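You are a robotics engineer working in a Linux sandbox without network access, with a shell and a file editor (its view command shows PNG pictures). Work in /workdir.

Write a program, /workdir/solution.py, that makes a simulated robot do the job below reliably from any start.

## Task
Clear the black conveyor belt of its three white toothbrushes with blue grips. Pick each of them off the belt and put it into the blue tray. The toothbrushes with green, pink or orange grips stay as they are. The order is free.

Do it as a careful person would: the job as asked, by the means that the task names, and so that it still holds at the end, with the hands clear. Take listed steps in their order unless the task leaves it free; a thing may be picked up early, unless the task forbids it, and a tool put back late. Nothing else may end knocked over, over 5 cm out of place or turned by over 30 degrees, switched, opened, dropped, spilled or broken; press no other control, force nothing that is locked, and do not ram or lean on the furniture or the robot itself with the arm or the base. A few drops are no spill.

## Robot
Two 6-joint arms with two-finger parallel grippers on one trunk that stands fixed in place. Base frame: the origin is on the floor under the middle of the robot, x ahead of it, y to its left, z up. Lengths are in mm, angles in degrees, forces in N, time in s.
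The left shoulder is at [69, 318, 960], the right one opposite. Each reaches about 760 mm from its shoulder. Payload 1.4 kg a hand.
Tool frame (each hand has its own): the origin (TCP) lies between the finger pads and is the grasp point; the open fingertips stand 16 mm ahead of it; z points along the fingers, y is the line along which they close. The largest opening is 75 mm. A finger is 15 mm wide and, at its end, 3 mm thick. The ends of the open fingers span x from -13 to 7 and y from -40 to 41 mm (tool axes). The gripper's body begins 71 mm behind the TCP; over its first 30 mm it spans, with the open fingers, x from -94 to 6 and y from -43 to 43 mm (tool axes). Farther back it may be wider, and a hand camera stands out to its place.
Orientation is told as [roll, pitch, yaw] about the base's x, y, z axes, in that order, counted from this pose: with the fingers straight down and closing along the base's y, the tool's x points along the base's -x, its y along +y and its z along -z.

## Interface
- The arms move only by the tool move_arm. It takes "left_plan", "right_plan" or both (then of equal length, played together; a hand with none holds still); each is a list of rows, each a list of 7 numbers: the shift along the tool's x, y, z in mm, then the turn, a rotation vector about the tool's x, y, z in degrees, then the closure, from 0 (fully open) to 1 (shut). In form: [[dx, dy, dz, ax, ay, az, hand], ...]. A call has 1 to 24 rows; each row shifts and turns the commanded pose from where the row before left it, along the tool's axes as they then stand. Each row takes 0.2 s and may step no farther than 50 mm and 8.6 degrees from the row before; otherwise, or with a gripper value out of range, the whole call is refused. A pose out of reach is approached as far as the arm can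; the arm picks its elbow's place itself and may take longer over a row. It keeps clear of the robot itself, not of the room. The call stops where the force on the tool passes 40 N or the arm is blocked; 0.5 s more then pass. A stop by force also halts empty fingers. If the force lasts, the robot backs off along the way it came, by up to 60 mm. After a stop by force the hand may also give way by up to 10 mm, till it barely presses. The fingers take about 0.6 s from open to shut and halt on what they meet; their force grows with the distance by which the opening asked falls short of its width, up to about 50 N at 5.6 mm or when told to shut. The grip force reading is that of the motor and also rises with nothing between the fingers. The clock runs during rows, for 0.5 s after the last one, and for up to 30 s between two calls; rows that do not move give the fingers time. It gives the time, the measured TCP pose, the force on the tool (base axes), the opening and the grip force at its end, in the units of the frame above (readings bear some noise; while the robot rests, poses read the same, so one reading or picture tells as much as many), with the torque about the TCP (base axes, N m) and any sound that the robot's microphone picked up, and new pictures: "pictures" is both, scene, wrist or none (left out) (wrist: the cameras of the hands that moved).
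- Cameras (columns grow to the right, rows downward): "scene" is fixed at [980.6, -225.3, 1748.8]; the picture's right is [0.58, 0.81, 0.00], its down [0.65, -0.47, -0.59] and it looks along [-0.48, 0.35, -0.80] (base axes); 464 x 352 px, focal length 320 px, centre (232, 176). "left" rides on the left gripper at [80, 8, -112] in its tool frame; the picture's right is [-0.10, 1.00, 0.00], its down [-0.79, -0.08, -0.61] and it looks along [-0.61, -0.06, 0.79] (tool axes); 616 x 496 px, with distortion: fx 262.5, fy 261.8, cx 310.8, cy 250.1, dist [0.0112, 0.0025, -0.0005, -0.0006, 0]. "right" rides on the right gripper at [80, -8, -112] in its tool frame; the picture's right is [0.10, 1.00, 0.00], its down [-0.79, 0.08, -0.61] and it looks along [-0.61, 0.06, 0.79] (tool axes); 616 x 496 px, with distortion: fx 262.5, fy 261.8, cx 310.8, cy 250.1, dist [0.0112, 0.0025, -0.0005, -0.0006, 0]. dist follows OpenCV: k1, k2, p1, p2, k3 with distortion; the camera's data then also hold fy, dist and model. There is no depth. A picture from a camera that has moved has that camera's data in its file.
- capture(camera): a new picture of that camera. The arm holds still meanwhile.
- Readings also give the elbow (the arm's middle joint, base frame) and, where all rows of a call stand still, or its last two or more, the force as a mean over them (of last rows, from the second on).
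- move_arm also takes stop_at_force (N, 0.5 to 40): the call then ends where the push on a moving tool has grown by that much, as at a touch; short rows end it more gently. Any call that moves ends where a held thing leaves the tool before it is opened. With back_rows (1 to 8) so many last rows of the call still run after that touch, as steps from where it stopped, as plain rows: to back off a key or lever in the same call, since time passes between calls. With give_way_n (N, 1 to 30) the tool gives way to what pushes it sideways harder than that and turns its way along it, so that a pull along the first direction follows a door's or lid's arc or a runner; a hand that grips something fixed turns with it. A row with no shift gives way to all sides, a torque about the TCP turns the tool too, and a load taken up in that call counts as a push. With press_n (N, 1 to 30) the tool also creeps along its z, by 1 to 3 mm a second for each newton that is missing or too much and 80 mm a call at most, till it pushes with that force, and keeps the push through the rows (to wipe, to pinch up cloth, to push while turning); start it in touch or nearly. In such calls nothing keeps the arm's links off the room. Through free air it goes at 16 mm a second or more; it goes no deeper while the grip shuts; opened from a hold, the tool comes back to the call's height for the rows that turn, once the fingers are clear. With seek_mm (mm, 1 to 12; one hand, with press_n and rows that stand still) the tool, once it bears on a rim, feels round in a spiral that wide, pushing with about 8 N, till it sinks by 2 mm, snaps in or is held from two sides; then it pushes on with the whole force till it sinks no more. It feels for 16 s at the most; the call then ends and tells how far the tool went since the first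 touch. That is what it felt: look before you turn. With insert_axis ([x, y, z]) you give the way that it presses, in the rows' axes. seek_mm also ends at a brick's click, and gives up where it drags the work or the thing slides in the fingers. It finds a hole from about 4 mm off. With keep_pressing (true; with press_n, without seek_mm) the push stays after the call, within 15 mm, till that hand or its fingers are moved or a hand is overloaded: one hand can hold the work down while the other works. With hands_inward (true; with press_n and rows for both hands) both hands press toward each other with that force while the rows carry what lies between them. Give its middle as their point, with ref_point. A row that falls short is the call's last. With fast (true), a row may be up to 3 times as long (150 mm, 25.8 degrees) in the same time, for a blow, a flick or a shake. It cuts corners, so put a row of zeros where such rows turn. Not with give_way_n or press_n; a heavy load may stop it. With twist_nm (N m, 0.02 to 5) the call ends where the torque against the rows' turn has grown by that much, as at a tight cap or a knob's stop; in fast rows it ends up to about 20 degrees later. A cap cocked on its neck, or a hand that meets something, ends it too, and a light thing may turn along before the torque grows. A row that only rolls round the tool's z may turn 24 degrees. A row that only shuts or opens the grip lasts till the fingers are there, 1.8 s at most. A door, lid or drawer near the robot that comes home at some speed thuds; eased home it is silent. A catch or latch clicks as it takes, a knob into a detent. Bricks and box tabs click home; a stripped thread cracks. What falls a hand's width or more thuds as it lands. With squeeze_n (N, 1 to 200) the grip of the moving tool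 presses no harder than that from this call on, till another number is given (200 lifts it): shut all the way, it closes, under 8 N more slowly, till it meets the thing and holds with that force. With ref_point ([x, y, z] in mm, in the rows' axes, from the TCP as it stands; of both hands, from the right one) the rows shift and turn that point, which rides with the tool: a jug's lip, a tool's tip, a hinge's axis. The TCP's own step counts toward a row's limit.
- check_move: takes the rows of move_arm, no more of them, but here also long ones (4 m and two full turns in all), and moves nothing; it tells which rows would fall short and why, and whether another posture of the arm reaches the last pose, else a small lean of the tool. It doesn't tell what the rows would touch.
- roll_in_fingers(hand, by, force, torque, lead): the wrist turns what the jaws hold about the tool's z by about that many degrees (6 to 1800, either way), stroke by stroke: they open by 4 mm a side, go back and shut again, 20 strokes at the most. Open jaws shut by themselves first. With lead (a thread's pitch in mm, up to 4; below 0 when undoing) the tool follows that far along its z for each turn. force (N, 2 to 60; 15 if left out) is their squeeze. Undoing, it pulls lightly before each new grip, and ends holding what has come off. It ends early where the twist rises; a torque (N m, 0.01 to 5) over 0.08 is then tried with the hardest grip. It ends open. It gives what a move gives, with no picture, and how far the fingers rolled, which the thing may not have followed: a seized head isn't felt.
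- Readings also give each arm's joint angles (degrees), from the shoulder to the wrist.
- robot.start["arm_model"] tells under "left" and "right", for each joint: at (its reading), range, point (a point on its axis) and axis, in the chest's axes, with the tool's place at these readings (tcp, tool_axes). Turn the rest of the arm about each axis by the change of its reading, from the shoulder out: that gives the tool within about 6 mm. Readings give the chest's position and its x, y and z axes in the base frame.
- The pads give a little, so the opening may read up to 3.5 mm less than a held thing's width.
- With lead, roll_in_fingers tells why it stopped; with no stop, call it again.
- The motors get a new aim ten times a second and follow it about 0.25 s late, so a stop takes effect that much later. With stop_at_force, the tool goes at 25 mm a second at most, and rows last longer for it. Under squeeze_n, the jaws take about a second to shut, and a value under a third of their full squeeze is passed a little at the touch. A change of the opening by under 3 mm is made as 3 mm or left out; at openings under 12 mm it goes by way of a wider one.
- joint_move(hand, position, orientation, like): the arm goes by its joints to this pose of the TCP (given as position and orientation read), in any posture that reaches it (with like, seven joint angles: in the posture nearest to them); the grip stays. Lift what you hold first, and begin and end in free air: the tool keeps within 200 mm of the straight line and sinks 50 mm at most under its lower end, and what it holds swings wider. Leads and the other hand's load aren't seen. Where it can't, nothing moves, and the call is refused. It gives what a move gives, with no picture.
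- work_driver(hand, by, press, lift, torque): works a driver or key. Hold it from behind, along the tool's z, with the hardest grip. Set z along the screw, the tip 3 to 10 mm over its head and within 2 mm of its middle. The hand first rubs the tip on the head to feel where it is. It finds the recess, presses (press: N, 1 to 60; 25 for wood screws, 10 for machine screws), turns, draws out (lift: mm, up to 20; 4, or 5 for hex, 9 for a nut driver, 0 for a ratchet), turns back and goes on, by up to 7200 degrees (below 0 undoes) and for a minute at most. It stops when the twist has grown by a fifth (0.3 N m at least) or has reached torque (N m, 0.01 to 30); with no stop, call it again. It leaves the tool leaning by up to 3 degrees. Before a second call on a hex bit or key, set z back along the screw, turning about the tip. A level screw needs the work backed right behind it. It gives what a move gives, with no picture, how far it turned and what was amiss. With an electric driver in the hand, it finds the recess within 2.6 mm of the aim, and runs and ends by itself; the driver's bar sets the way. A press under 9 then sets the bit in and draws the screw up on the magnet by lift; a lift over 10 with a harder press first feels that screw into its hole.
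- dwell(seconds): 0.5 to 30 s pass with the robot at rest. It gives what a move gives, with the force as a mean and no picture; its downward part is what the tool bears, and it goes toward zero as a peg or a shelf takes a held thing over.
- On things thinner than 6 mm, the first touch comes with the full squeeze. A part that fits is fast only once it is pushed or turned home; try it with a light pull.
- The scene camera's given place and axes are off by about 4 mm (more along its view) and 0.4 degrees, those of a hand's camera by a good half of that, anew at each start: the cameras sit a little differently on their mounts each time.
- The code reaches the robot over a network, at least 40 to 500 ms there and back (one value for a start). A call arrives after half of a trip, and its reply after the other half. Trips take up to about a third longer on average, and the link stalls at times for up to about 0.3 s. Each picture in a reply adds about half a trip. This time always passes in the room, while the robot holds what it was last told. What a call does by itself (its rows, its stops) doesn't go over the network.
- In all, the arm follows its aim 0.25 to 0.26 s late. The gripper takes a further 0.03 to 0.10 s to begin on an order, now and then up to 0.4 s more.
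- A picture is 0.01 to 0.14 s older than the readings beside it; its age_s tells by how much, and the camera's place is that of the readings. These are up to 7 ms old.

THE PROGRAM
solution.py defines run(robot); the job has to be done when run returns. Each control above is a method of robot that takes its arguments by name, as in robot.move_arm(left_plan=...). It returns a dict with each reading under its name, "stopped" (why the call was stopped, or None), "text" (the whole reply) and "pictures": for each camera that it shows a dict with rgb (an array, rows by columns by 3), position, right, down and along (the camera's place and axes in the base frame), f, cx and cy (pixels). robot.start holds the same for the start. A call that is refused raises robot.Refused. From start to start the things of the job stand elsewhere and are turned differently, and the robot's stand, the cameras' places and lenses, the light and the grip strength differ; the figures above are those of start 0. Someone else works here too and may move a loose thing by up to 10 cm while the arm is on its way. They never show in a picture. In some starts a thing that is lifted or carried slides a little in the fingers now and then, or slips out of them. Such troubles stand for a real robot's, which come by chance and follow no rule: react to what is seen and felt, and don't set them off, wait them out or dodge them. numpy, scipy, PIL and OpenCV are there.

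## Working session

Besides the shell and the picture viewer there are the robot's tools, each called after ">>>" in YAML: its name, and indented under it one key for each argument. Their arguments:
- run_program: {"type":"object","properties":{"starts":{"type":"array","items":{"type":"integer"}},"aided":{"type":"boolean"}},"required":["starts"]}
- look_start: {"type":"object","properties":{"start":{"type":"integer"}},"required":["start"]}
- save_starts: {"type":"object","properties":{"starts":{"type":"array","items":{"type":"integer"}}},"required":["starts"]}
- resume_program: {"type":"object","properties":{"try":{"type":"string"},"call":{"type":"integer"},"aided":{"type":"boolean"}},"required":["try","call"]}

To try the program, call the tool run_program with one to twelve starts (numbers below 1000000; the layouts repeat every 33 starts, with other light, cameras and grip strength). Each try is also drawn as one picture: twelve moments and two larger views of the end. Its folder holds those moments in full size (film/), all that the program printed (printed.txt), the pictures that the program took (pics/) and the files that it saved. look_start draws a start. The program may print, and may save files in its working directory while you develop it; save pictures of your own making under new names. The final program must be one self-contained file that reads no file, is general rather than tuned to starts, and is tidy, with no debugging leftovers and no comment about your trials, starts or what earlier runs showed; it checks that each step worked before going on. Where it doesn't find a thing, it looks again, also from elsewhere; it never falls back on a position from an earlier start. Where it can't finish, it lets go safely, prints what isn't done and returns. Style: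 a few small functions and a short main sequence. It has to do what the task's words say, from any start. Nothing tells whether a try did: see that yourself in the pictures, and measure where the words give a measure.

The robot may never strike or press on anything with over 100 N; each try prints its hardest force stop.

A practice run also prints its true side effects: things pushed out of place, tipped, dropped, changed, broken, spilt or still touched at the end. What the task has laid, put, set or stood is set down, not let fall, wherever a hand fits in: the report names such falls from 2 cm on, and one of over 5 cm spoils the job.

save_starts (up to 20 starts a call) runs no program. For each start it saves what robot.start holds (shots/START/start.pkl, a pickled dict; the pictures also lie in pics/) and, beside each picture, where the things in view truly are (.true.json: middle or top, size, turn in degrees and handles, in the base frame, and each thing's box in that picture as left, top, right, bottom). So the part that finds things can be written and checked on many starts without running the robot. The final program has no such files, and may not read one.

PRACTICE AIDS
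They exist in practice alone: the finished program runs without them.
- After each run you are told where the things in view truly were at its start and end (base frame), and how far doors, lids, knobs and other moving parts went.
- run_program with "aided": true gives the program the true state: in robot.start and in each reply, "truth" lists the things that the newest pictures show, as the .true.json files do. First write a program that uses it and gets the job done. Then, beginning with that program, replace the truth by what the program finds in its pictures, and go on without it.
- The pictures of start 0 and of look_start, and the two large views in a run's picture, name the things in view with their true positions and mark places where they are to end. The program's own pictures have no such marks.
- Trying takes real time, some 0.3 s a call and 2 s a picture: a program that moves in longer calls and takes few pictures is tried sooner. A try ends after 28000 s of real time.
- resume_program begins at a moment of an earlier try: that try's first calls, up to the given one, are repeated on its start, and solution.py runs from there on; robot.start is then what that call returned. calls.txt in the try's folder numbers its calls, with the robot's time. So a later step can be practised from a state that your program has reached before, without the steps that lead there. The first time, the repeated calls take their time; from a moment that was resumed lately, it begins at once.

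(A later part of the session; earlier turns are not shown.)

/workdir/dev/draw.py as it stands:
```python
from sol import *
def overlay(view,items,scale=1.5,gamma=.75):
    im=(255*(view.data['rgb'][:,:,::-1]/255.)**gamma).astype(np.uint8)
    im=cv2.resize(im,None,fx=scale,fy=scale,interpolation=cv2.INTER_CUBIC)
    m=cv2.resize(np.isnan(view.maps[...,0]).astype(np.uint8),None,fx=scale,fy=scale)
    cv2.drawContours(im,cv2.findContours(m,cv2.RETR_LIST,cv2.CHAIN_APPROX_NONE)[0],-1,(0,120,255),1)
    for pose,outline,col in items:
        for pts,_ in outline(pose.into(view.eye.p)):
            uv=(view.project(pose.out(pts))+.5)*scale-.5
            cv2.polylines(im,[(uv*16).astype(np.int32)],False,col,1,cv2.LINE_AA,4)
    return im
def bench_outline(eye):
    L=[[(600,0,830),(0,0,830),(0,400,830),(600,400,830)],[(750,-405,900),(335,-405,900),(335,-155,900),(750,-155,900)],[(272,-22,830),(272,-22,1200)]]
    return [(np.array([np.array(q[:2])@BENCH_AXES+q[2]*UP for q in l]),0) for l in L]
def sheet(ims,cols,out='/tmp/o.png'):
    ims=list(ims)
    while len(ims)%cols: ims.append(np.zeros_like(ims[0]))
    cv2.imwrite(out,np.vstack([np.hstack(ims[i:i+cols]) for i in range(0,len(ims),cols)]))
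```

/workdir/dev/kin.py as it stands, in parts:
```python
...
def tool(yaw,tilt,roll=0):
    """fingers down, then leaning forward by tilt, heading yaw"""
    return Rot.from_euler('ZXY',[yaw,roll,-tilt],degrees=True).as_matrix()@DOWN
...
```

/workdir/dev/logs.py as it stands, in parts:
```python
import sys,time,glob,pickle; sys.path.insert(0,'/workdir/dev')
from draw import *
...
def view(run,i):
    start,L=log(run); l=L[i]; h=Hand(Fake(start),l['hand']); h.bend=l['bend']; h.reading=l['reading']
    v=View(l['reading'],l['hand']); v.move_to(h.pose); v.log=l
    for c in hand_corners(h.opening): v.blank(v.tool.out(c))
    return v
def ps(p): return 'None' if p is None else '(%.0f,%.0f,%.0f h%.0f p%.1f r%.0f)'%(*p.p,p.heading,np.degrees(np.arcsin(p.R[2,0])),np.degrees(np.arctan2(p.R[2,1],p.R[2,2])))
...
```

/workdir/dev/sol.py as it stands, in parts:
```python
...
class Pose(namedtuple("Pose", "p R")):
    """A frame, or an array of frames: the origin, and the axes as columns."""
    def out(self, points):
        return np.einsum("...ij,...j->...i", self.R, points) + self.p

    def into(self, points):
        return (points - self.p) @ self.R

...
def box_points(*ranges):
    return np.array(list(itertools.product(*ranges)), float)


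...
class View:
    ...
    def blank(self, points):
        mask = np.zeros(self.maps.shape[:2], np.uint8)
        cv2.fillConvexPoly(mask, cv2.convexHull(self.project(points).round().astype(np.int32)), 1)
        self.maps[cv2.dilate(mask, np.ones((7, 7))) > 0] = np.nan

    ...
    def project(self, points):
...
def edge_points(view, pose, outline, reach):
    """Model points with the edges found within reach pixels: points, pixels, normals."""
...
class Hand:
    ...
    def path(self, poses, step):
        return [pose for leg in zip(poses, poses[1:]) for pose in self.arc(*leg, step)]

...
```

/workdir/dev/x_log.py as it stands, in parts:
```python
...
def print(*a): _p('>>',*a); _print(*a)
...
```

View /workdir/runs/018_start75/film.png

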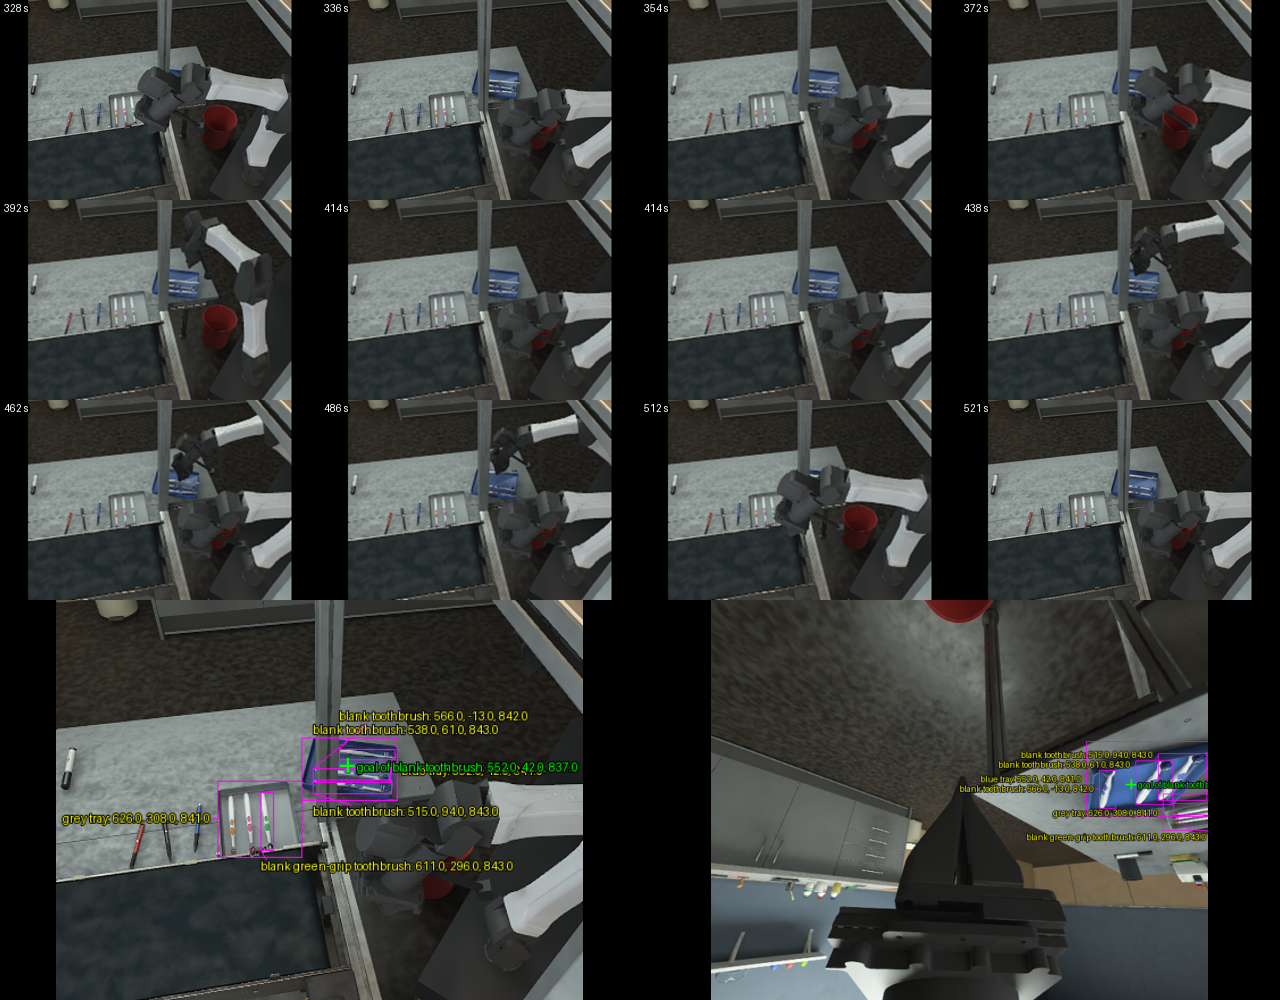

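>>> run_program:
  starts: [100,101,102,103,104,105,106,107,108,109,110,111]

```text
start 100: the program ran to its end; ended at 331 s after 199 calls; force stops 0; side effects: none; picture: runs/019_start100/film.png
truly, at the start (base frame, mm): blank toothbrush middle [574.0, 506.0, 909.0], turned -133.0 degrees; blue tray middle [518.0, 12.0, 841.0], turned -150.0 degrees; blank toothbrush middle [384.0, 571.0, 909.0], turned 37.0 degrees; blank toothbrush middle [486.0, 537.0, 909.0], turned 24.0 degrees
truly, at the end (base frame, mm): blank toothbrush middle [477.0, 0.0, 843.0], turned 120.0 degrees; blue tray middle [532.0, 20.0, 841.0], turned -151.0 degrees; blank toothbrush middle [508.0, 8.0, 843.0], turned -61.0 degrees; blank toothbrush middle [538.0, 23.0, 843.0], turned -61.0 degrees; blank green-grip toothbrush middle [621.0, 286.0, 843.0], turned 135.0 degrees
Setback: the left hand was stopped: stopped in row 2 (left hand): the held thing left the tool; the commanded pose is now the measured one
Done: the brushes lie in the blue tray.

start 101: the program ran to its end; ended at 229 s after 127 calls; force stops 0; side effects: none; picture: runs/019_start101/film.png
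truly, at the start (base frame, mm): blank toothbrush middle [547.0, 427.0, 909.0], turned 42.0 degrees; blue tray middle [584.0, -55.0, 841.0], turned -159.0 degrees; blank toothbrush middle [509.0, 453.0, 909.0], turned 45.0 degrees; blank toothbrush middle [483.0, 500.0, 909.0], turned 37.0 degrees; printer shuttle middle [-33.0, 948.0, 893.0], slid to 0.0 (shut 0.0, open 190.0)
truly, at the end (base frame, mm): blank toothbrush middle [525.0, -78.0, 843.0], turned -69.0 degrees; blue tray middle [583.0, -56.0, 841.0], turned -159.0 degrees; blank toothbrush middle [558.0, -65.0, 843.0], turned -68.0 degrees; blank toothbrush middle [594.0, -51.0, 843.0], turned -72.0 degrees
truly, parts that move: printer shuttle slides from 0 (shut) to 190 (open) mm: 0 at the start, 0 to 0 on the way, 0 at the end; printer-side guard door turns from 0 (shut) to 100 (open) degrees: 100 at the start, 100 to 100 on the way, 100 at the end
Setback: the brush is no longer where it lay
Done: the brushes lie in the blue tray.

start 102: the program ran to its end; ended at 231 s after 118 calls; force stops 0; side effects: none; picture: runs/019_start102/film.png
truly, at the start (base frame, mm): blank toothbrush middle [533.0, 492.0, 909.0], turned -138.0 degrees; blue tray middle [611.0, -58.0, 841.0], turned 76.0 degrees; blank toothbrush middle [408.0, 564.0, 909.0], turned -134.0 degrees; blank toothbrush middle [431.0, 530.0, 909.0], turned 45.0 degrees
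truly, at the end (base frame, mm): blank toothbrush middle [621.0, -36.0, 843.0], turned 168.0 degrees; blue tray middle [611.0, -56.0, 841.0], turned 76.0 degrees; blank toothbrush middle [624.0, -2.0, 843.0], turned 166.0 degrees; blank toothbrush middle [610.0, -70.0, 843.0], turned -13.0 degrees
Done: the brushes lie in the blue tray.

start 103: the program ran to its end; ended at 488 s after 276 calls; force stops 0; side effects: none; picture: runs/019_start103/film.png
truly, at the start (base frame, mm): blank toothbrush middle [516.0, 445.0, 909.0], turned 45.0 degrees; blue tray middle [614.0, -158.0, 841.0], turned 9.0 degrees; blank toothbrush middle [547.0, 537.0, 909.0], turned 46.0 degrees; blank toothbrush middle [507.0, 544.0, 909.0], turned -138.0 degrees; blank green-grip toothbrush middle [686.0, 220.0, 843.0], turned 135.0 degrees; grey tray middle [701.0, 232.0, 841.0], turned 45.0 degrees; blank pink-grip toothbrush middle [717.0, 243.0, 843.0], turned 135.0 degrees; blank orange-grip toothbrush middle [742.0, 272.0, 843.0], turned 134.0 degrees; pen middle [808.0, 317.0, 835.0], turned 129.0 degrees
truly, at the end (base frame, mm): blank toothbrush middle [628.0, -160.0, 843.0], turned 99.0 degrees; blue tray middle [615.0, -158.0, 841.0], turned 9.0 degrees; blank toothbrush middle [612.0, -157.0, 843.0], turned 97.0 degrees; blank toothbrush middle [595.0, -162.0, 843.0], turned -81.0 degrees
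Setback: the right hand fell short of its aim
Setback: the right hand fell short of its aim
Done: the brushes lie in the blue tray.

start 104: the program ran to its end; ended at 213 s after 120 calls; force stops 0; side effects: none; picture: runs/019_start104/film.png
truly, at the start (base frame, mm): blank toothbrush middle [494.0, 474.0, 909.0], turned -151.0 degrees; blue tray middle [624.0, -55.0, 841.0], turned 7.0 degrees; blank toothbrush middle [473.0, 532.0, 909.0], turned 46.0 degrees; blank toothbrush middle [379.0, 574.0, 909.0], turned 37.0 degrees
truly, at the end (base frame, mm): blank toothbrush middle [575.0, -60.0, 843.0], turned 98.0 degrees; blue tray middle [620.0, -57.0, 841.0], turned 8.0 degrees; blank toothbrush middle [636.0, -58.0, 843.0], turned -84.0 degrees; blank toothbrush middle [603.0, -57.0, 843.0], turned -84.0 degrees
Done: the brushes lie in the blue tray.

start 105: the program ran to its end; ended at 251 s after 125 calls; force stops 0; side effects: none; picture: runs/019_start105/film.png
truly, at the start (base frame, mm): blank toothbrush middle [556.0, 561.0, 909.0], turned 41.0 degrees; blue tray middle [505.0, 27.0, 841.0], turned 56.0 degrees; blank toothbrush middle [487.0, 616.0, 909.0], turned 38.0 degrees; blank toothbrush middle [378.0, 640.0, 909.0], turned 50.0 degrees
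truly, at the end (base frame, mm): blank toothbrush middle [477.0, -14.0, 843.0], turned -35.0 degrees; blue tray middle [505.0, 27.0, 841.0], turned 56.0 degrees; blank toothbrush middle [496.0, 12.0, 843.0], turned -34.0 degrees; blank toothbrush middle [516.0, 48.0, 843.0], turned -35.0 degrees; blank green-grip toothbrush middle [591.0, 276.0, 843.0], turned 135.0 degrees; grey tray middle [606.0, 288.0, 841.0], turned 45.0 degrees; blank pink-grip toothbrush middle [622.0, 299.0, 843.0], turned 135.0 degrees
Setback: the brush is no longer where it lay
Done: the brushes lie in the blue tray.

start 106: the program ran to its end; ended at 279 s after 130 calls; force stops 0; side effects: none; picture: runs/019_start106/film.png
truly, at the start (base frame, mm): blank toothbrush middle [491.0, 460.0, 909.0], turned -125.0 degrees; blue tray middle [526.0, 21.0, 841.0], turned -82.0 degrees; blank toothbrush middle [481.0, 526.0, 909.0], turned -137.0 degrees; blank toothbrush middle [473.0, 595.0, 909.0], turned 59.0 degrees
truly, at the end (base frame, mm): blank toothbrush middle [531.0, 10.0, 843.0], turned -173.0 degrees; blue tray middle [528.0, 21.0, 841.0], turned -83.0 degrees; blank toothbrush middle [523.0, 46.0, 843.0], turned -173.0 degrees; blank toothbrush middle [521.0, 79.0, 843.0], turned 6.0 degrees
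Setback: the brush is no longer where it lay
Done: the brushes lie in the blue tray.

start 107: the program ran to its end; ended at 430 s after 220 calls; force stops 0; side effects: none; picture: runs/019_start107/film.png
truly, at the start (base frame, mm): blank toothbrush middle [576.0, 394.0, 909.0], turned -131.0 degrees; blue tray middle [694.0, -82.0, 841.0], turned 101.0 degrees; blank toothbrush middle [501.0, 457.0, 909.0], turned 31.0 degrees; blank toothbrush middle [486.0, 555.0, 909.0], turned 39.0 degrees
truly, at the end (base frame, mm): blue tray middle [696.0, -83.0, 841.0], turned 101.0 degrees; blank toothbrush middle [697.0, -72.0, 843.0], turned 11.0 degrees; blank toothbrush middle [704.0, -105.0, 843.0], turned 11.0 degrees
truly, parts that move: printer-side guard door turns from 0 (shut) to 100 (open) degrees: 100 at the start, 100 to 100 on the way, 100 at the end
Setback: the fingers came down on something
Setback: the left hand was stopped: stopped in row 6 (left hand): the held thing left the tool; the commanded pose is now the measured one
Not done: only 2 of the 3 brushes were seen in the tray.

start 108: the program ran to its end; ended at 243 s after 126 calls; force stops 0; side effects: none; picture: runs/019_start108/film.png
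truly, at the start (base frame, mm): blank toothbrush middle [577.0, 485.0, 909.0], turned -119.0 degrees; blue tray middle [549.0, 35.0, 841.0], turned -65.0 degrees; blank toothbrush middle [508.0, 538.0, 909.0], turned -121.0 degrees; blank toothbrush middle [415.0, 547.0, 909.0], turned -148.0 degrees
truly, at the end (base frame, mm): blank toothbrush middle [523.0, 76.0, 843.0], turned -155.0 degrees; blue tray middle [548.0, 39.0, 841.0], turned -65.0 degrees; blank toothbrush middle [538.0, 44.0, 843.0], turned -155.0 degrees; blank toothbrush middle [566.0, -2.0, 843.0], turned -156.0 degrees; blank green-grip toothbrush middle [611.0, 296.0, 843.0], turned 135.0 degrees; grey tray middle [626.0, 308.0, 841.0], turned 45.0 degrees
Done: the brushes lie in the blue tray.

start 109: the program ran to its end; ended at 486 s after 266 calls; force stops 0; side effects: none; picture: runs/019_start109/film.png
truly, at the start (base frame, mm): blank toothbrush middle [552.0, 481.0, 909.0], turned 45.0 degrees; blue tray middle [648.0, -118.0, 841.0], turned -124.0 degrees; blank toothbrush middle [541.0, 564.0, 909.0], turned 60.0 degrees; blank toothbrush middle [483.0, 626.0, 909.0], turned -135.0 degrees
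truly, at the end (base frame, mm): blank toothbrush middle [652.0, -109.0, 843.0], turned -30.0 degrees; blue tray middle [648.0, -120.0, 841.0], turned -124.0 degrees; blank toothbrush middle [637.0, -137.0, 843.0], turned -35.0 degrees; blank toothbrush middle [617.0, -160.0, 843.0], turned 148.0 degrees
Setback: the right hand was stopped: stopped in row 1 (right hand): the held thing left the tool; the commanded pose is now the measured one
Done: the brushes lie in the blue tray.

start 110: the program ran to its end; ended at 318 s after 168 calls; force stops 0; side effects: none; picture: runs/019_start110/film.png
truly, at the start (base frame, mm): blank toothbrush middle [508.0, 494.0, 909.0], turned 71.0 degrees; blue tray middle [657.0, -40.0, 841.0], turned 16.0 degrees; blank toothbrush middle [438.0, 523.0, 909.0], turned 45.0 degrees; blank toothbrush middle [419.0, 630.0, 909.0], turned 78.0 degrees
truly, at the end (base frame, mm): blank toothbrush middle [614.0, -60.0, 843.0], turned -71.0 degrees; blue tray middle [654.0, -41.0, 841.0], turned 17.0 degrees; blank toothbrush middle [673.0, -45.0, 843.0], turned -75.0 degrees; blank toothbrush middle [642.0, -50.0, 843.0], turned -77.0 degrees
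Setback: the fingers came down on something
Setback: the left hand was stopped: stopped in row 2 (left hand): the held thing left the tool; the commanded pose is now the measured one
Done: the brushes lie in the blue tray.

start 111: the program ran to its end; ended at 247 s after 128 calls; force stops 0; side effects: none; picture: runs/019_start111/film.png
truly, at the start (base frame, mm): blank toothbrush middle [552.0, 410.0, 909.0], turned 45.0 degrees; blue tray middle [564.0, -4.0, 841.0], turned 153.0 degrees; blank toothbrush middle [501.0, 450.0, 909.0], turned 53.0 degrees; blank toothbrush middle [486.0, 561.0, 909.0], turned 47.0 degrees
truly, at the end (base frame, mm): blank toothbrush middle [550.0, -1.0, 843.0], turned 54.0 degrees; blue tray middle [564.0, -4.0, 841.0], turned 152.0 degrees; blank toothbrush middle [601.0, -30.0, 843.0], turned 56.0 degrees; blank toothbrush middle [578.0, -14.0, 843.0], turned 56.0 degrees
truly, parts that move: printer-side guard door turns from 0 (shut) to 100 (open) degrees: 100 at the start, 100 to 100 on the way, 100 at the end
Done: the brushes lie in the blue tray.
```

```bash
cd /workdir; for s in 100 103; do echo == $s; grep -v "track 0\.[89]\|width\|bend" runs/019_start$s/trace.txt | cut -c1-210; done
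```

```text
== 100
[14] #s tray 0.98 (528,19,830 h120 p0 r-0)
[14] #3 tray 1.00 (524,10,824 h120 p-0 r0)
[16] #4 brushes 0.93(482,539,910 h24 p0 r3) 0.90(382,574,909 h37 p0 r5) 0.84(575,510,907 h-133 p0 r1)
[16] choose left (482,539,910 h24 p0 r3) grip(-25,0,10 t25 r0)
[28] lower 1/-1/17.6 -0/-0/11.9 -2/-0/4.7 -1/-0/2.3 -1/-0/1.9 -1/-0/1.7 -1/-0/2.0 rot [ 0.1 -0.6 -0.1] Fz 2.7
[32] route D465 r260 a165 room 32 held
[34] #8 tray 1.00 (517,12,829 h120 p0 r1)
[34] lay 0.2 (0,-8,11 h180 p-0 r0) roll 0
[36] #9 ttray 1.00 [ 1.6 -3.9 -0.3] (520,16,828 h120 p0 r1)
[38] #10 ttray 0.97 [ 0.9 -0.3  0.3] (520,17,829 h120 p0 r1)
[42] lower 1/1/18.0 0/-0/11.1 0/-0/8.0 0/-0/3.3 rot [ 0.3 -0.1  0.2] Fz 1.0
[48] #11 tray 1.00 (518,13,829 h120 p0 r1)
[48] #11 brushes 1.09(527,20,841 h-60 p0 r6)
[48] route D465 r310 a165 room 36 
[50] #12 brushes 0.89(381,575,909 h37 p0 r6) 0.83(574,512,907 h-133 p0 r-0)
[50] choose left (381,575,909 h37 p0 r6) grip(-24,0,10 t20 r0)
[62] lower -0/-1/18.8 1/-0/13.6 0/0/8.0 1/-0/2.8 1/0/2.1 1/0/1.7 0/0/2.3 rot [ 0.1 -0.7 -0.1] Fz 3.6
[66] lay 0.3 (0,26,11 h180 p0 r0) roll 0
[66] route D465 r260 a165 room 32 held
[68] #16 ttray 1.00 [ 0.6 -1.5 -1.2] (519,14,828 h120 p0 r1)
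[70] #17 ttray 1.00 [ 1.4 -0.5  0.3] (518,15,828 h120 p-0 r-0)
[75] lower 0/1/16.2 -1/0/10.2 0/1/9.3 0/1/5.5 1/1/3.0 rot [ 0.1 -0.6  0.2] Fz 4.1
[81] #18 tray 0.99 (518,13,829 h120 p-0 r1)
[81] #18 brushes 1.09(497,5,841 h-61 p0 r7) 1.08(526,20,841 h-60 p0 r8)
[81] route D465 r310 a165 room 36 
[83] #19 brushes 0.82(574,513,907 h-133 p0 r-1)
[83] choose left (574,513,907 h-133 p0 r-1) grip(17,0,10 t-35 r0)
[98] lower -4/2/19.2 -2/1/19.5 1/-0/20.7 2/-0/13.2 1/0/7.9 2/0/4.9 3/-1/2.8 3/0/2.8 3/-0/2.3 3/0/2.6 rot [-0.2 -1.   0.2] Fz -0.1
[102] lay 0.3 (0,60,11 h-0 p-0 r-0) roll 10
[102] route D465 r285 a165 room 17 held
[104] #23 tray 0.74 (516,14,828 h119 p-0 r1)
[104] #23 ttray 0.74 [ 0.9  0.3 -1.5] (517,13,827 h120 p0 r1)
[106] #24 held 0.82 grip(19,0,10 t-35 r0) nominal 0.76
[106] #24 tray 0.55 (499,41,832 h114 p-3 r2)
[106] #24 ttray 0.55 [ 1.8 -1.6  0.1] (517,16,827 h119 p-0 r1)
[111] lower -1/-1/19.7 -1/1/15.3 0/1/10.8 0/0/5.4 3/1/4.2 rot [ 0.5 -0.7  0.2] Fz 1.9
[117] #25 tray 1.00 (520,13,829 h120 p-0 r1)
[117] #25 brushes 1.10(499,5,842 h-61 p0 r8) 1.09(528,20,841 h-60 p0 r7) 1.02(467,-10,838 h121 p0 r-7)
[117] choose left (467,-10,838 h121 p0 r-7) grip(-15,0,10 t-25 r0)
[129] lower 1/0/16.4 -0/-0/12.5 -1/0/8.1 -0/-0/7.3 -0/1/6.8 3/1/6.8 2/2/7.6 rot [ 0.6 -1.4  0.3] Fz 2.8
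[133] STOP stopped in row 2 (left hand): the held thing left the tool; the comman [(28.0, 0.0), (12.0, 0.0), (12.0, 0.0), (12.0, 0.0), (0.0, 0.0)] [474.0, -27.2, 905.1] [283.4, -324.8, 1021.8]
[133] >> Setback: the left hand was stopped: stopped in row 2 (left hand): the held thing left the tool; the commanded pose is now the measured one
[136] #29 tray 1.00 (527,16,829 h121 p-0 r1)
[136] #29 brushes 1.12(534,23,841 h-60 p0 r9) 1.10(504,7,842 h-60 p0 r8) 0.81(470,-9,837 h122 p0 r-8)
[136] choose left (470,-9,837 h122 p0 r-8) grip(-0,0,10 t-25 r0)
[148] lower -0/4/16.7 -1/2/10.2 1/-0/8.3 2/0/7.2 2/0/7.0 2/0/6.9 2/-0/7.6 rot [ 0.4 -1.1  0.1] Fz 2.8
[152] lay 0.4 (0,59,11 h0 p-0 r0) roll 0
[154] #33 tray 0.68 (531,20,828 h120 p0 r0)
[154] #33 ttray 0.68 [ 2.7 -5.4  0.5] (530,21,829 h120 p0 r1)
[156] #34 tray 0.57 (530,20,829 h120 p0 r1)
[156] #34 ttray 0.57 [-0.4  0.1  0.3] (530,20,829 h120 p0 r1)
[160] lower -1/0/17.3 0/0/13.7 -1/-0/7.0 0/0/3.1 rot [ 0.3 -0.4  0.3] Fz 2.0
[166] #35 tray 1.00 (531,19,829 h120 p-0 r1)
[166] #35 brushes 1.12(538,26,842 h-60 p0 r7) 1.10(508,10,842 h-60 p0 r7) 1.02(478,-3,837 h120 p0 r-7)
[166] choose left (478,-3,837 h120 p0 r-7) grip(-0,0,10 t-25 r0)
[178] lower -1/1/17.9 1/1/12.2 1/1/8.4 1/1/8.0 2/1/7.5 2/1/7.4 2/2/8.0 rot [ 0.5 -1.1  0. ] Fz 2.1
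[182] lay 0.4 (0,60,11 h-0 p0 r-0) roll 0
[184] #39 tray 0.66 (532,23,828 h120 p0 r0)
[184] #39 ttray 0.66 [ 2.4 -3.2 -0.3] (533,23,828 h120 p0 r1)
[186] #40 tray 0.55 (534,23,828 h120 p0 r0)
[186] #40 ttray 0.55 [ 0.6 -1.1  0. ] (533,24,828 h120 p-0 r1)
[190] lower 2/-1/13.5 -1/-1/7.8 -1/-0/4.5 1/0/3.6 rot [ 0.3 -0.4  0.4] Fz 1.7
[196] #41 tray 1.00 (534,23,828 h120 p-0 r1)
[196] #41 brushes 1.13(509,14,842 h-61 p0 r7) 1.11(539,29,842 h-61 p0 r7) 1.03(481,2,838 h120 p0 r-7)
[196] route D465 r310 a165 room 31 
[198] #42 brushes
[199] >> Done: the brushes lie in the blue tray.
== 103
[14] #s tray 0.53 (618,-191,830 h98 p0 r0)
[14] #3 tray 1.00 (626,-174,824 h99 p-1 r0)
[16] #4 brushes 0.94(513,447,909 h45 p0 r-4) 0.92(543,538,910 h46 p0 r-1) 0.88(508,548,907 h-137 p0 r0)
[16] choose left (513,447,909 h45 p0 r-4) grip(-24,0,10 t20 r0)
[29] lower -0/0/20.7 0/-0/16.4 -1/0/10.9 0/-0/7.1 1/-1/2.4 1/-0/0.8 1/-0/0.5 1/-0/0.9 rot [-0.5 -0.5 -0.4] Fz 3.1
[33] route D475 r285 a165 room 15 held
[35] #8 tray 1.00 (614,-165,837 h99 p-1 r0)
[35] lay 5.3 (217,115,12 h-59 p1 r1) roll 0
[49] lower -1/-0/19.8 -1/1/14.0 -0/-1/12.1 -0/-0/6.7 -0/0/2.2 -0/-1/-1.1 -0/-2/-3.0 -0/-2/-3.3 -0/-2/-3.5 0/-1/-3.0 rot [-0.7 -0.4 -0.4] Fz 4.6
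[55] #11 tray 1.00 (618,-166,832 h99 p-2 r1)
[55] #11 brushes 0.93(467,27,842 h40 p0 r-8)
[55] choose right (467,27,842 h40 p0 r-8) grip(-24,0,10 t20 r0)
[55] route D475 r235 a165 room 53 
[58] #12 tray 1.00 (630,-155,826 h98 p-1 r-0)
[58] #12 brushes 0.90(477,30,839 h40 p0 r-1)
[58] choose right (477,30,839 h40 p0 r-1) grip(-24,0,10 t20 r0)
[71] lower 2/-0/15.9 0/-0/9.1 0/-0/5.4 1/-0/2.5 1/-1/-1.9 1/-1/-2.1 1/-0/-2.2 1/-1/-1.9 rot [-0.  -0.7 -0.2] Fz 3.4
[75] lay 2.2 (0,-8,11 h-0 p-0 r-0) roll -30
[77] #16 ttray 0.93 [-2.6  2.3  5.5] (628,-157,831 h99 p-1 r-1)
[79] #17 ttray 0.98 [-0.7  1.7 -0.4] (627,-158,831 h99 p-1 r-3)
[85] lower 1/2/12.8 0/1/13.7 -1/-3/15.5 -0/-1/9.8 -0/-1/6.8 -0/-0/3.2 rot [-0.3  0.3 -0.1] Fz 1.4
[91] #18 tray 0.95 (623,-158,830 h98 p-1 r1)
[91] #18 brushes 0.96(637,-161,841 h100 p0 r-10)
[94] #19 brushes 0.92(543,538,910 h46 p0 r-1) 0.90(508,548,907 h-137 p0 r1)
[94] choose left (543,538,910 h46 p0 r-1) grip(-40,0,10 t25 r0)
[106] lower 0/-0/18.6 -1/0/11.3 1/-0/8.3 -0/-0/1.7 0/-0/1.4 0/0/1.0 -0/0/1.3 rot [-0.5 -0.8 -0.2] Fz 0.0
[110] route D475 r260 a165 room 26 held
[112] #23 tray 1.00 (614,-165,837 h99 p-1 r0)
[112] lay 4.3 (217,115,11 h-59 p1 r1) roll 0
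[124] lower -2/-2/17.3 -2/-0/9.8 0/-1/5.9 0/-1/2.9 0/-1/-2.4 0/-1/-2.7 0/-1/-2.9 0/-1/-2.6 rot [-0.9 -0.2 -0.4] Fz 3.7
[130] #26 tray 0.97 (618,-167,832 h99 p-2 r1)
[130] #26 brushes 0.92(468,26,842 h39 p0 r-8)
[130] choose right (468,26,842 h39 p0 r-8) grip(-24,0,10 t20 r0)
[130] route D475 r235 a165 room 54 
[133] #27 tray 1.00 (630,-154,825 h98 p-1 r-0)
[133] #27 brushes 0.90(478,31,839 h39 p0 r-0) 0.79(648,-158,834 h99 p0 r-10)
[133] choose right (478,31,839 h39 p0 r-0) grip(-24,0,10 t20 r0)
[146] lower 2/1/20.3 0/1/13.9 0/-0/9.0 0/0/4.5 1/-1/-1.3 1/-0/-1.8 1/-0/-2.2 1/-0/-1.8 rot [ 0.  -0.7 -0.4] Fz 3.5
[150] lay 1.3 (0,26,11 h0 p0 r-0) roll -20
[152] #31 ttray 0.93 [-1.3  3.1  6.2] (627,-156,832 h99 p-0 r-2)
[154] #32 ttray 0.98 [ 0.9  1.4 -0. ] (626,-155,832 h99 p-0 r-3)
[161] lower 0/2/16.9 -0/-0/16.7 -0/0/13.6 -0/-0/10.0 -1/-1/7.9 -1/-3/7.5 -1/-5/3.0 rot [-0.7  0.4 -0.3] Fz 2.1
[167] #33 tray 0.98 (624,-158,829 h98 p-1 r1)
[167] #33 brushes 1.03(607,-164,841 h100 p0 r-8) 0.99(637,-161,840 h100 p0 r-9)
[170] #34 brushes 0.89(508,547,907 h-137 p0 r0)
[170] choose left (508,547,907 h-137 p0 r0) grip(-0,0,10 t-25 r0)
[181] lower 0/-3/14.2 -1/-1/5.8 1/-2/3.1 1/-2/2.8 1/-1/2.5 0/-2/2.9 rot [-0.4 -0.7 -0.5] Fz 0.3
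[185] route D475 r310 a165 room 16 held
[187] #38 tray 1.00 (615,-164,837 h99 p-1 r0)
[187] lay 4.1 (217,115,12 h121 p-1 r-1) roll 0
[201] lower -1/0/18.3 -1/-1/15.4 -1/0/11.0 0/-1/8.0 1/-2/5.5 1/-2/-0.3 1/-3/-2.4 1/-3/-2.8 1/-3/-2.9 2/-3/-2.5 rot [-1.  -0.5 -0.4] Fz 4.3
[207] #41 tray 0.98 (620,-171,829 h98 p-2 r2)
[207] #41 brushes 0.91(469,23,838 h-140 p0 r8) 0.76(609,-186,840 h102 p0 r77)
[207] choose right (469,23,838 h-140 p0 r8) grip(-15,0,10 t-25 r0)
[207] route D475 r235 a165 room 53 
[210] #42 tray 1.00 (632,-154,825 h98 p-1 r-1)
[210] #42 brushes 0.82(480,32,835 h-142 p0 r2) 0.72(648,-158,835 h100 p0 r-12)
[210] choose right (480,32,835 h-142 p0 r2) grip(-0,0,10 t-25 r0)
[223] lower 2/-1/20.1 0/-0/13.8 -0/0/9.0 0/-0/5.2 0/-0/0.2 0/-0/-0.7 0/0/-0.8 0/-1/-0.7 rot [ 0.1 -0.7 -0.2] Fz 2.8
[227] lay 1.2 (0,26,11 h180 p0 r-0) roll 20
[229] #46 ttray 0.97 [2.1 3.3 7.5] (628,-152,832 h99 p-0 r-1)
[231] #47 held 0.92 grip(-2,0,10 t-25 r0) nominal 0.87
[231] #47 tray 0.87 (627,-153,833 h99 p0 r-2)
[231] #47 ttray 0.87 [0.2 0.4 0.5] (627,-152,833 h99 p0 r-1)
[242] >> Setback: the right hand fell short of its aim
[243] >> Setback: the right hand fell short of its aim
[246] #48 held 0.91 grip(-2,0,10 t-25 r0) nominal 0.83
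[246] #48 tray 0.96 (624,-157,830 h98 p-1 r-0)
[246] lay 1.2 (0,26,11 h180 p-0 r0) roll 20
[248] #49 held 0.93 grip(-2,0,10 t-25 r0) nominal 0.81
[248] #49 ttray 0.97 [ 4.4 -4.7  3. ] (628,-152,833 h99 p-0 r-1)
[250] #50 held 0.93 grip(-2,0,10 t-25 r0) nominal 0.77
[250] #50 ttray 0.91 [0.2 0.6 0.1] (628,-152,833 h99 p0 r-1)
[258] lower -2/-2/20.1 -1/0/14.5 -0/-2/14.9 -1/1/7.4 -1/-1/6.7 -2/-3/5.2 -1/-5/4.8 -1/-4/4.6 rot [-1.5  0.8 -0.4] Fz 0.6
[264] #51 tray 0.92 (623,-158,830 h98 p-1 r1)
[264] #51 brushes 1.09(604,-161,840 h-80 p0 r8) 0.70(642,-161,839 h96 p0 r-26)
[267] #52 brushes
[269] #53 brushes
[271] #54 brushes
[271] route D475 r335 a165 room 20 
[273] #55 tray 1.00 (615,-164,837 h99 p-1 r0)
[273] #55 brushes 0.93(594,-165,849 h-81 p0 r5) 0.71(631,-168,846 h97 p0 r-6)
[275] #56 tray 1.01 (618,-164,834 h99 p-1 r1)
[275] #56 brushes 0.98(595,-162,848 h-82 p0 r7) 0.61(623,-168,842 h100 p0 r-35) 0.58(636,-165,841 h-70 p0 r-10) -0.45(611,-179,841 h108 p0 r-73)
[275] route D475 r210 a165 room 55 
[276] >> Done: the brushes lie in the blue tray.
```

View /workdir/runs/019_start107/film.png

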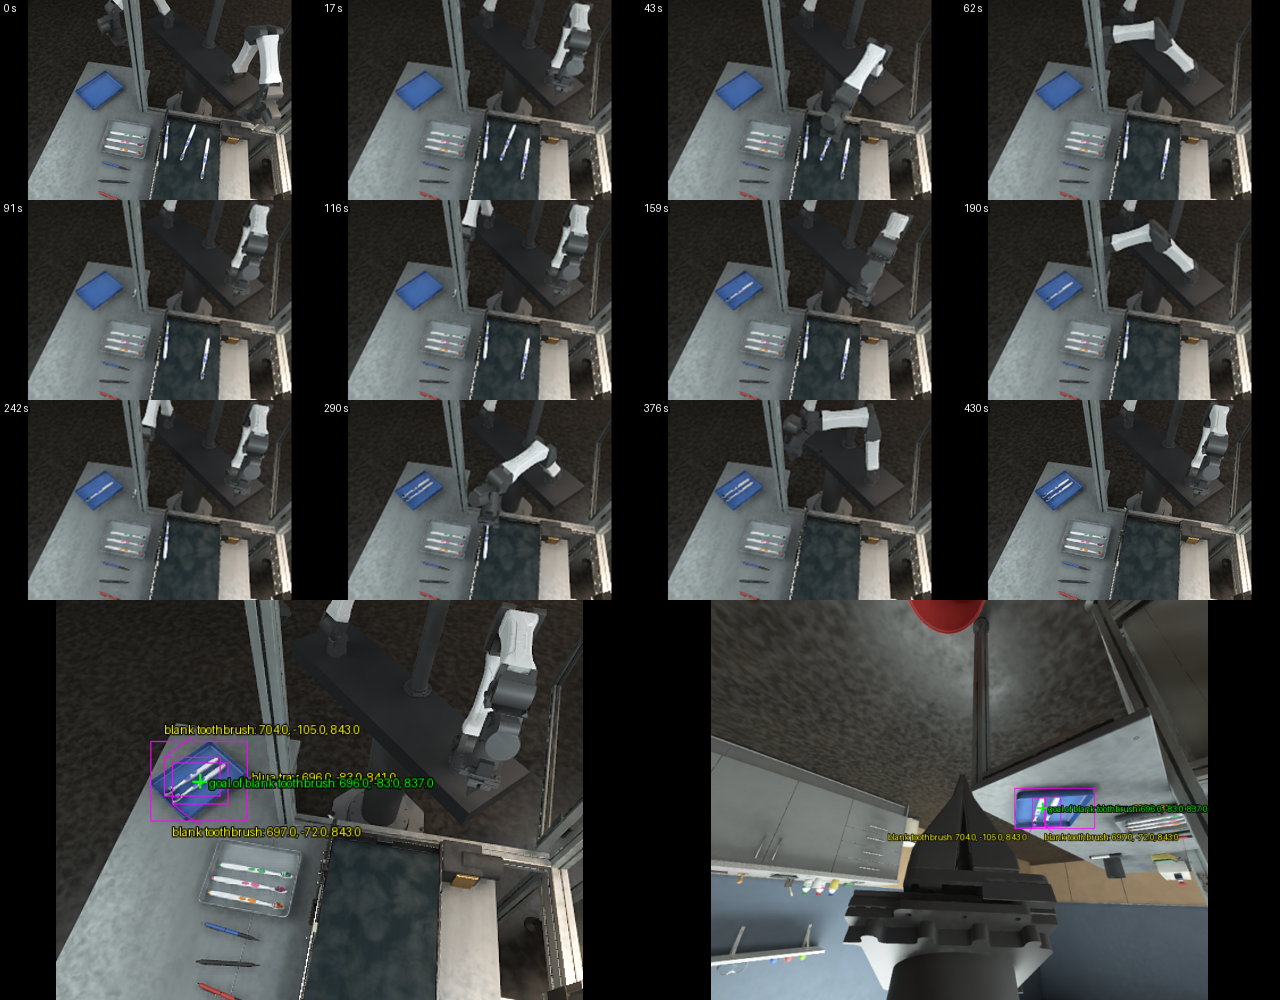

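```bash
cd /workdir; python dev/logs.py 019_start100 1.2 2 23 24 33 34
```

```text
(no output)
```

View /tmp/o.png

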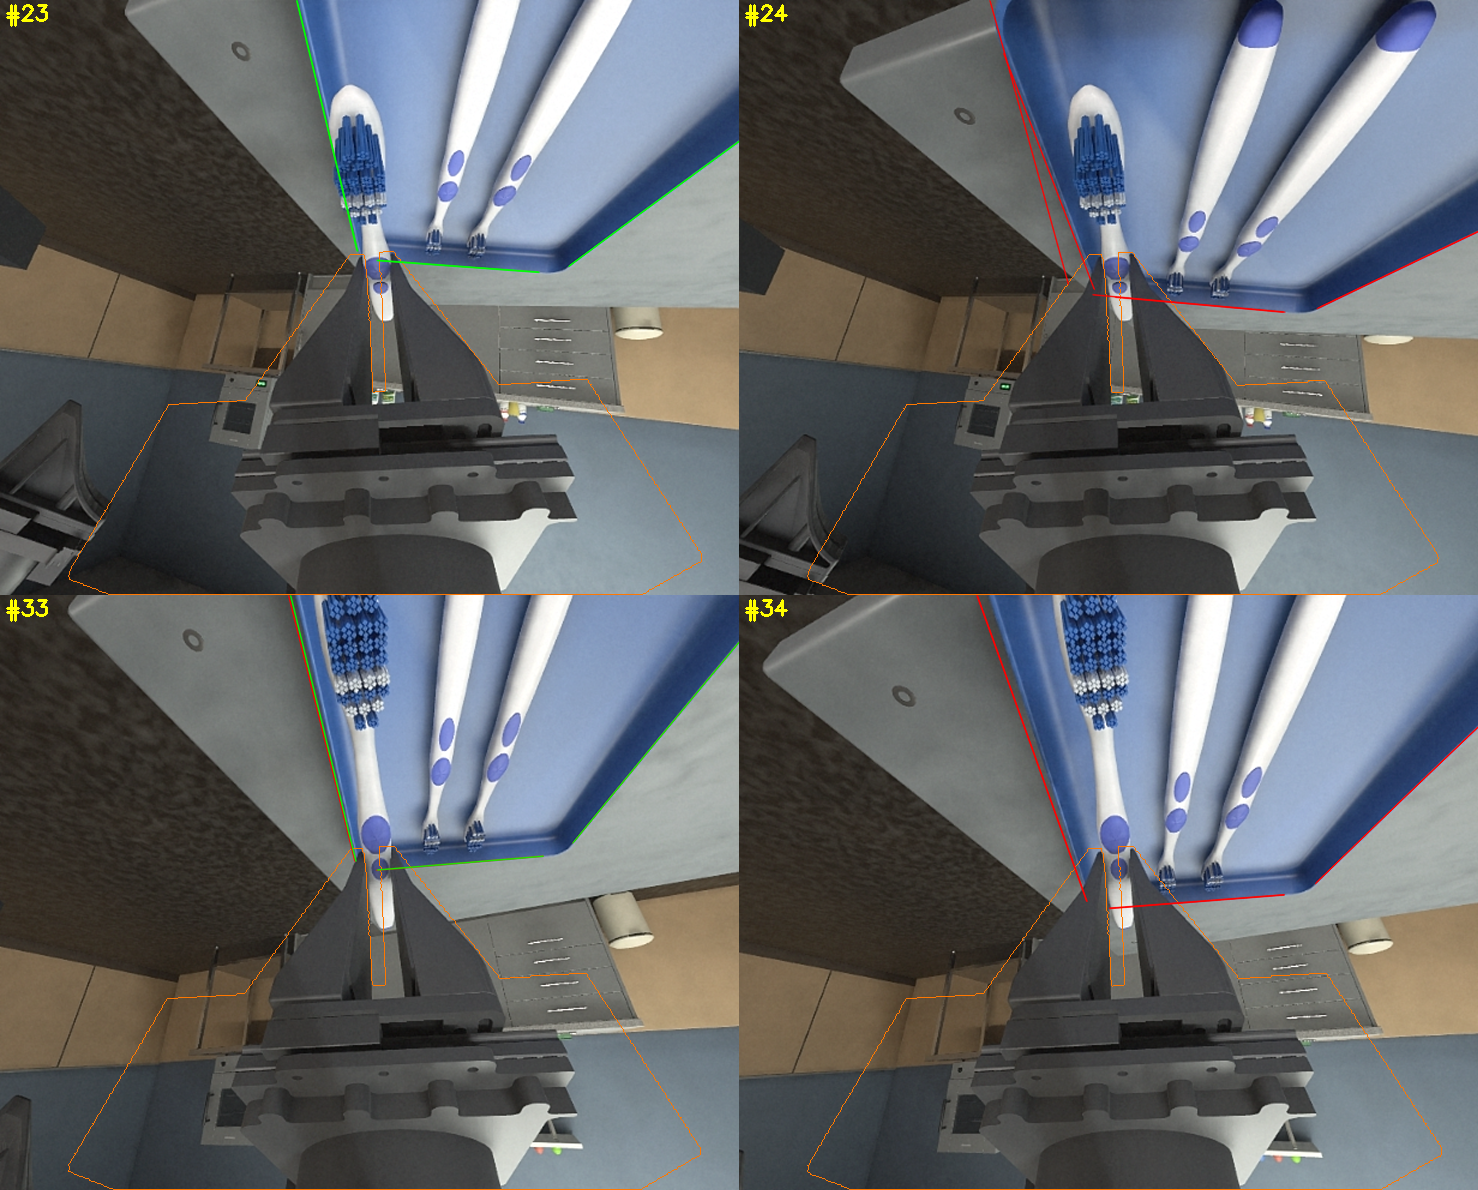

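```bash
cd /workdir; cat > dev/t_tr2.py <<'EOF'
import sys; sys.path.insert(0,'/workdir/dev')
from logs import *
run,i=sys.argv[1].split(':'); i=int(i)
v=view(run,i); l=v.log
if l['held'] is not None: v.blank(v.tool.out(Pose(*l['held']).into(box_points((-96, 96), (-10, 10), (-9, 13)))))
f=[f for f in l['fits'] if f[0][0]=='t'][0]; g=Pose(*f[2]); r=Pose(*f[3]); print(f[1],ps(g),ps(r),'eye',r.into(v.eye.p))
for pose in (g,r):
  for reach in (22,3):
    pts,pix,nor=edge_points(v,pose,tray_outline,reach)
    m=np.sum((v.project(pose.out(pts))-pix)*nor,1)
    for name,sel in (('+y',pts[:,1]>80),('-y',pts[:,1]<-80),('+x',pts[:,0]>100),('-x',pts[:,0]<-100)):
        if sel.any(): print(reach,name,m[sel])
im=overlay(v,[(r,tray_outline,(0,255,0))],2,.9); sheet([im],1)
EOF
python dev/t_tr2.py 019_start100:34
```

```text
0.5681818181818181 (530,21,829 h120 p0.2 r1) (530,20,829 h120 p0.2 r1) eye [123.6  52.9 128.3]
22 -y [ -0.2  -0.3  -0.2  -0.1  -0.1  -0.3  -0.3  -0.4  -0.3  -0.2  -0.2  -0.2  -0.1  -0.2  -0.2  -0.3]
22 -x [ 20.5  16.8  -0.3  -0.6  -0.5  -0.5  -0.6  -0.3  -0.4  -0.5  -0.4  -0.4  -0.5  -0.4  -0.5  -0.4]
3 -y [ -0.2  -0.3  -0.2  -0.1  -0.1  -0.3  -0.3  -0.4  -0.3  -0.2  -0.2  -0.2  -0.1  -0.2  -0.2  -0.3]
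3 -x [ -0.3  -0.6  -0.4  -0.5  -0.5  -0.3  -0.4  -0.5  -0.4  -0.4  -0.5  -0.4  -0.5  -0.4]
22 -y [  0.0  -0.1   0.0   0.1   0.1  -0.0  -0.1  -0.2  -0.1  -0.0  -0.0   0.0   0.1   0.1   0.1  -0.1]
22 -x [ 21.0  17.2   0.1  -0.1  -0.0  -0.1  -0.1   0.2   0.1  -0.0   0.0   0.0  -0.0   0.0  -0.0   0.0]
3 -y [  0.0  -0.1   0.0   0.1   0.1  -0.0  -0.1  -0.2  -0.1  -0.0  -0.0   0.0   0.1   0.1   0.1  -0.1]
3 -x [  0.1  -0.1  -0.0  -0.1  -0.1   0.2   0.1  -0.0   0.0   0.0  -0.0   0.0  -0.0   0.0]
```

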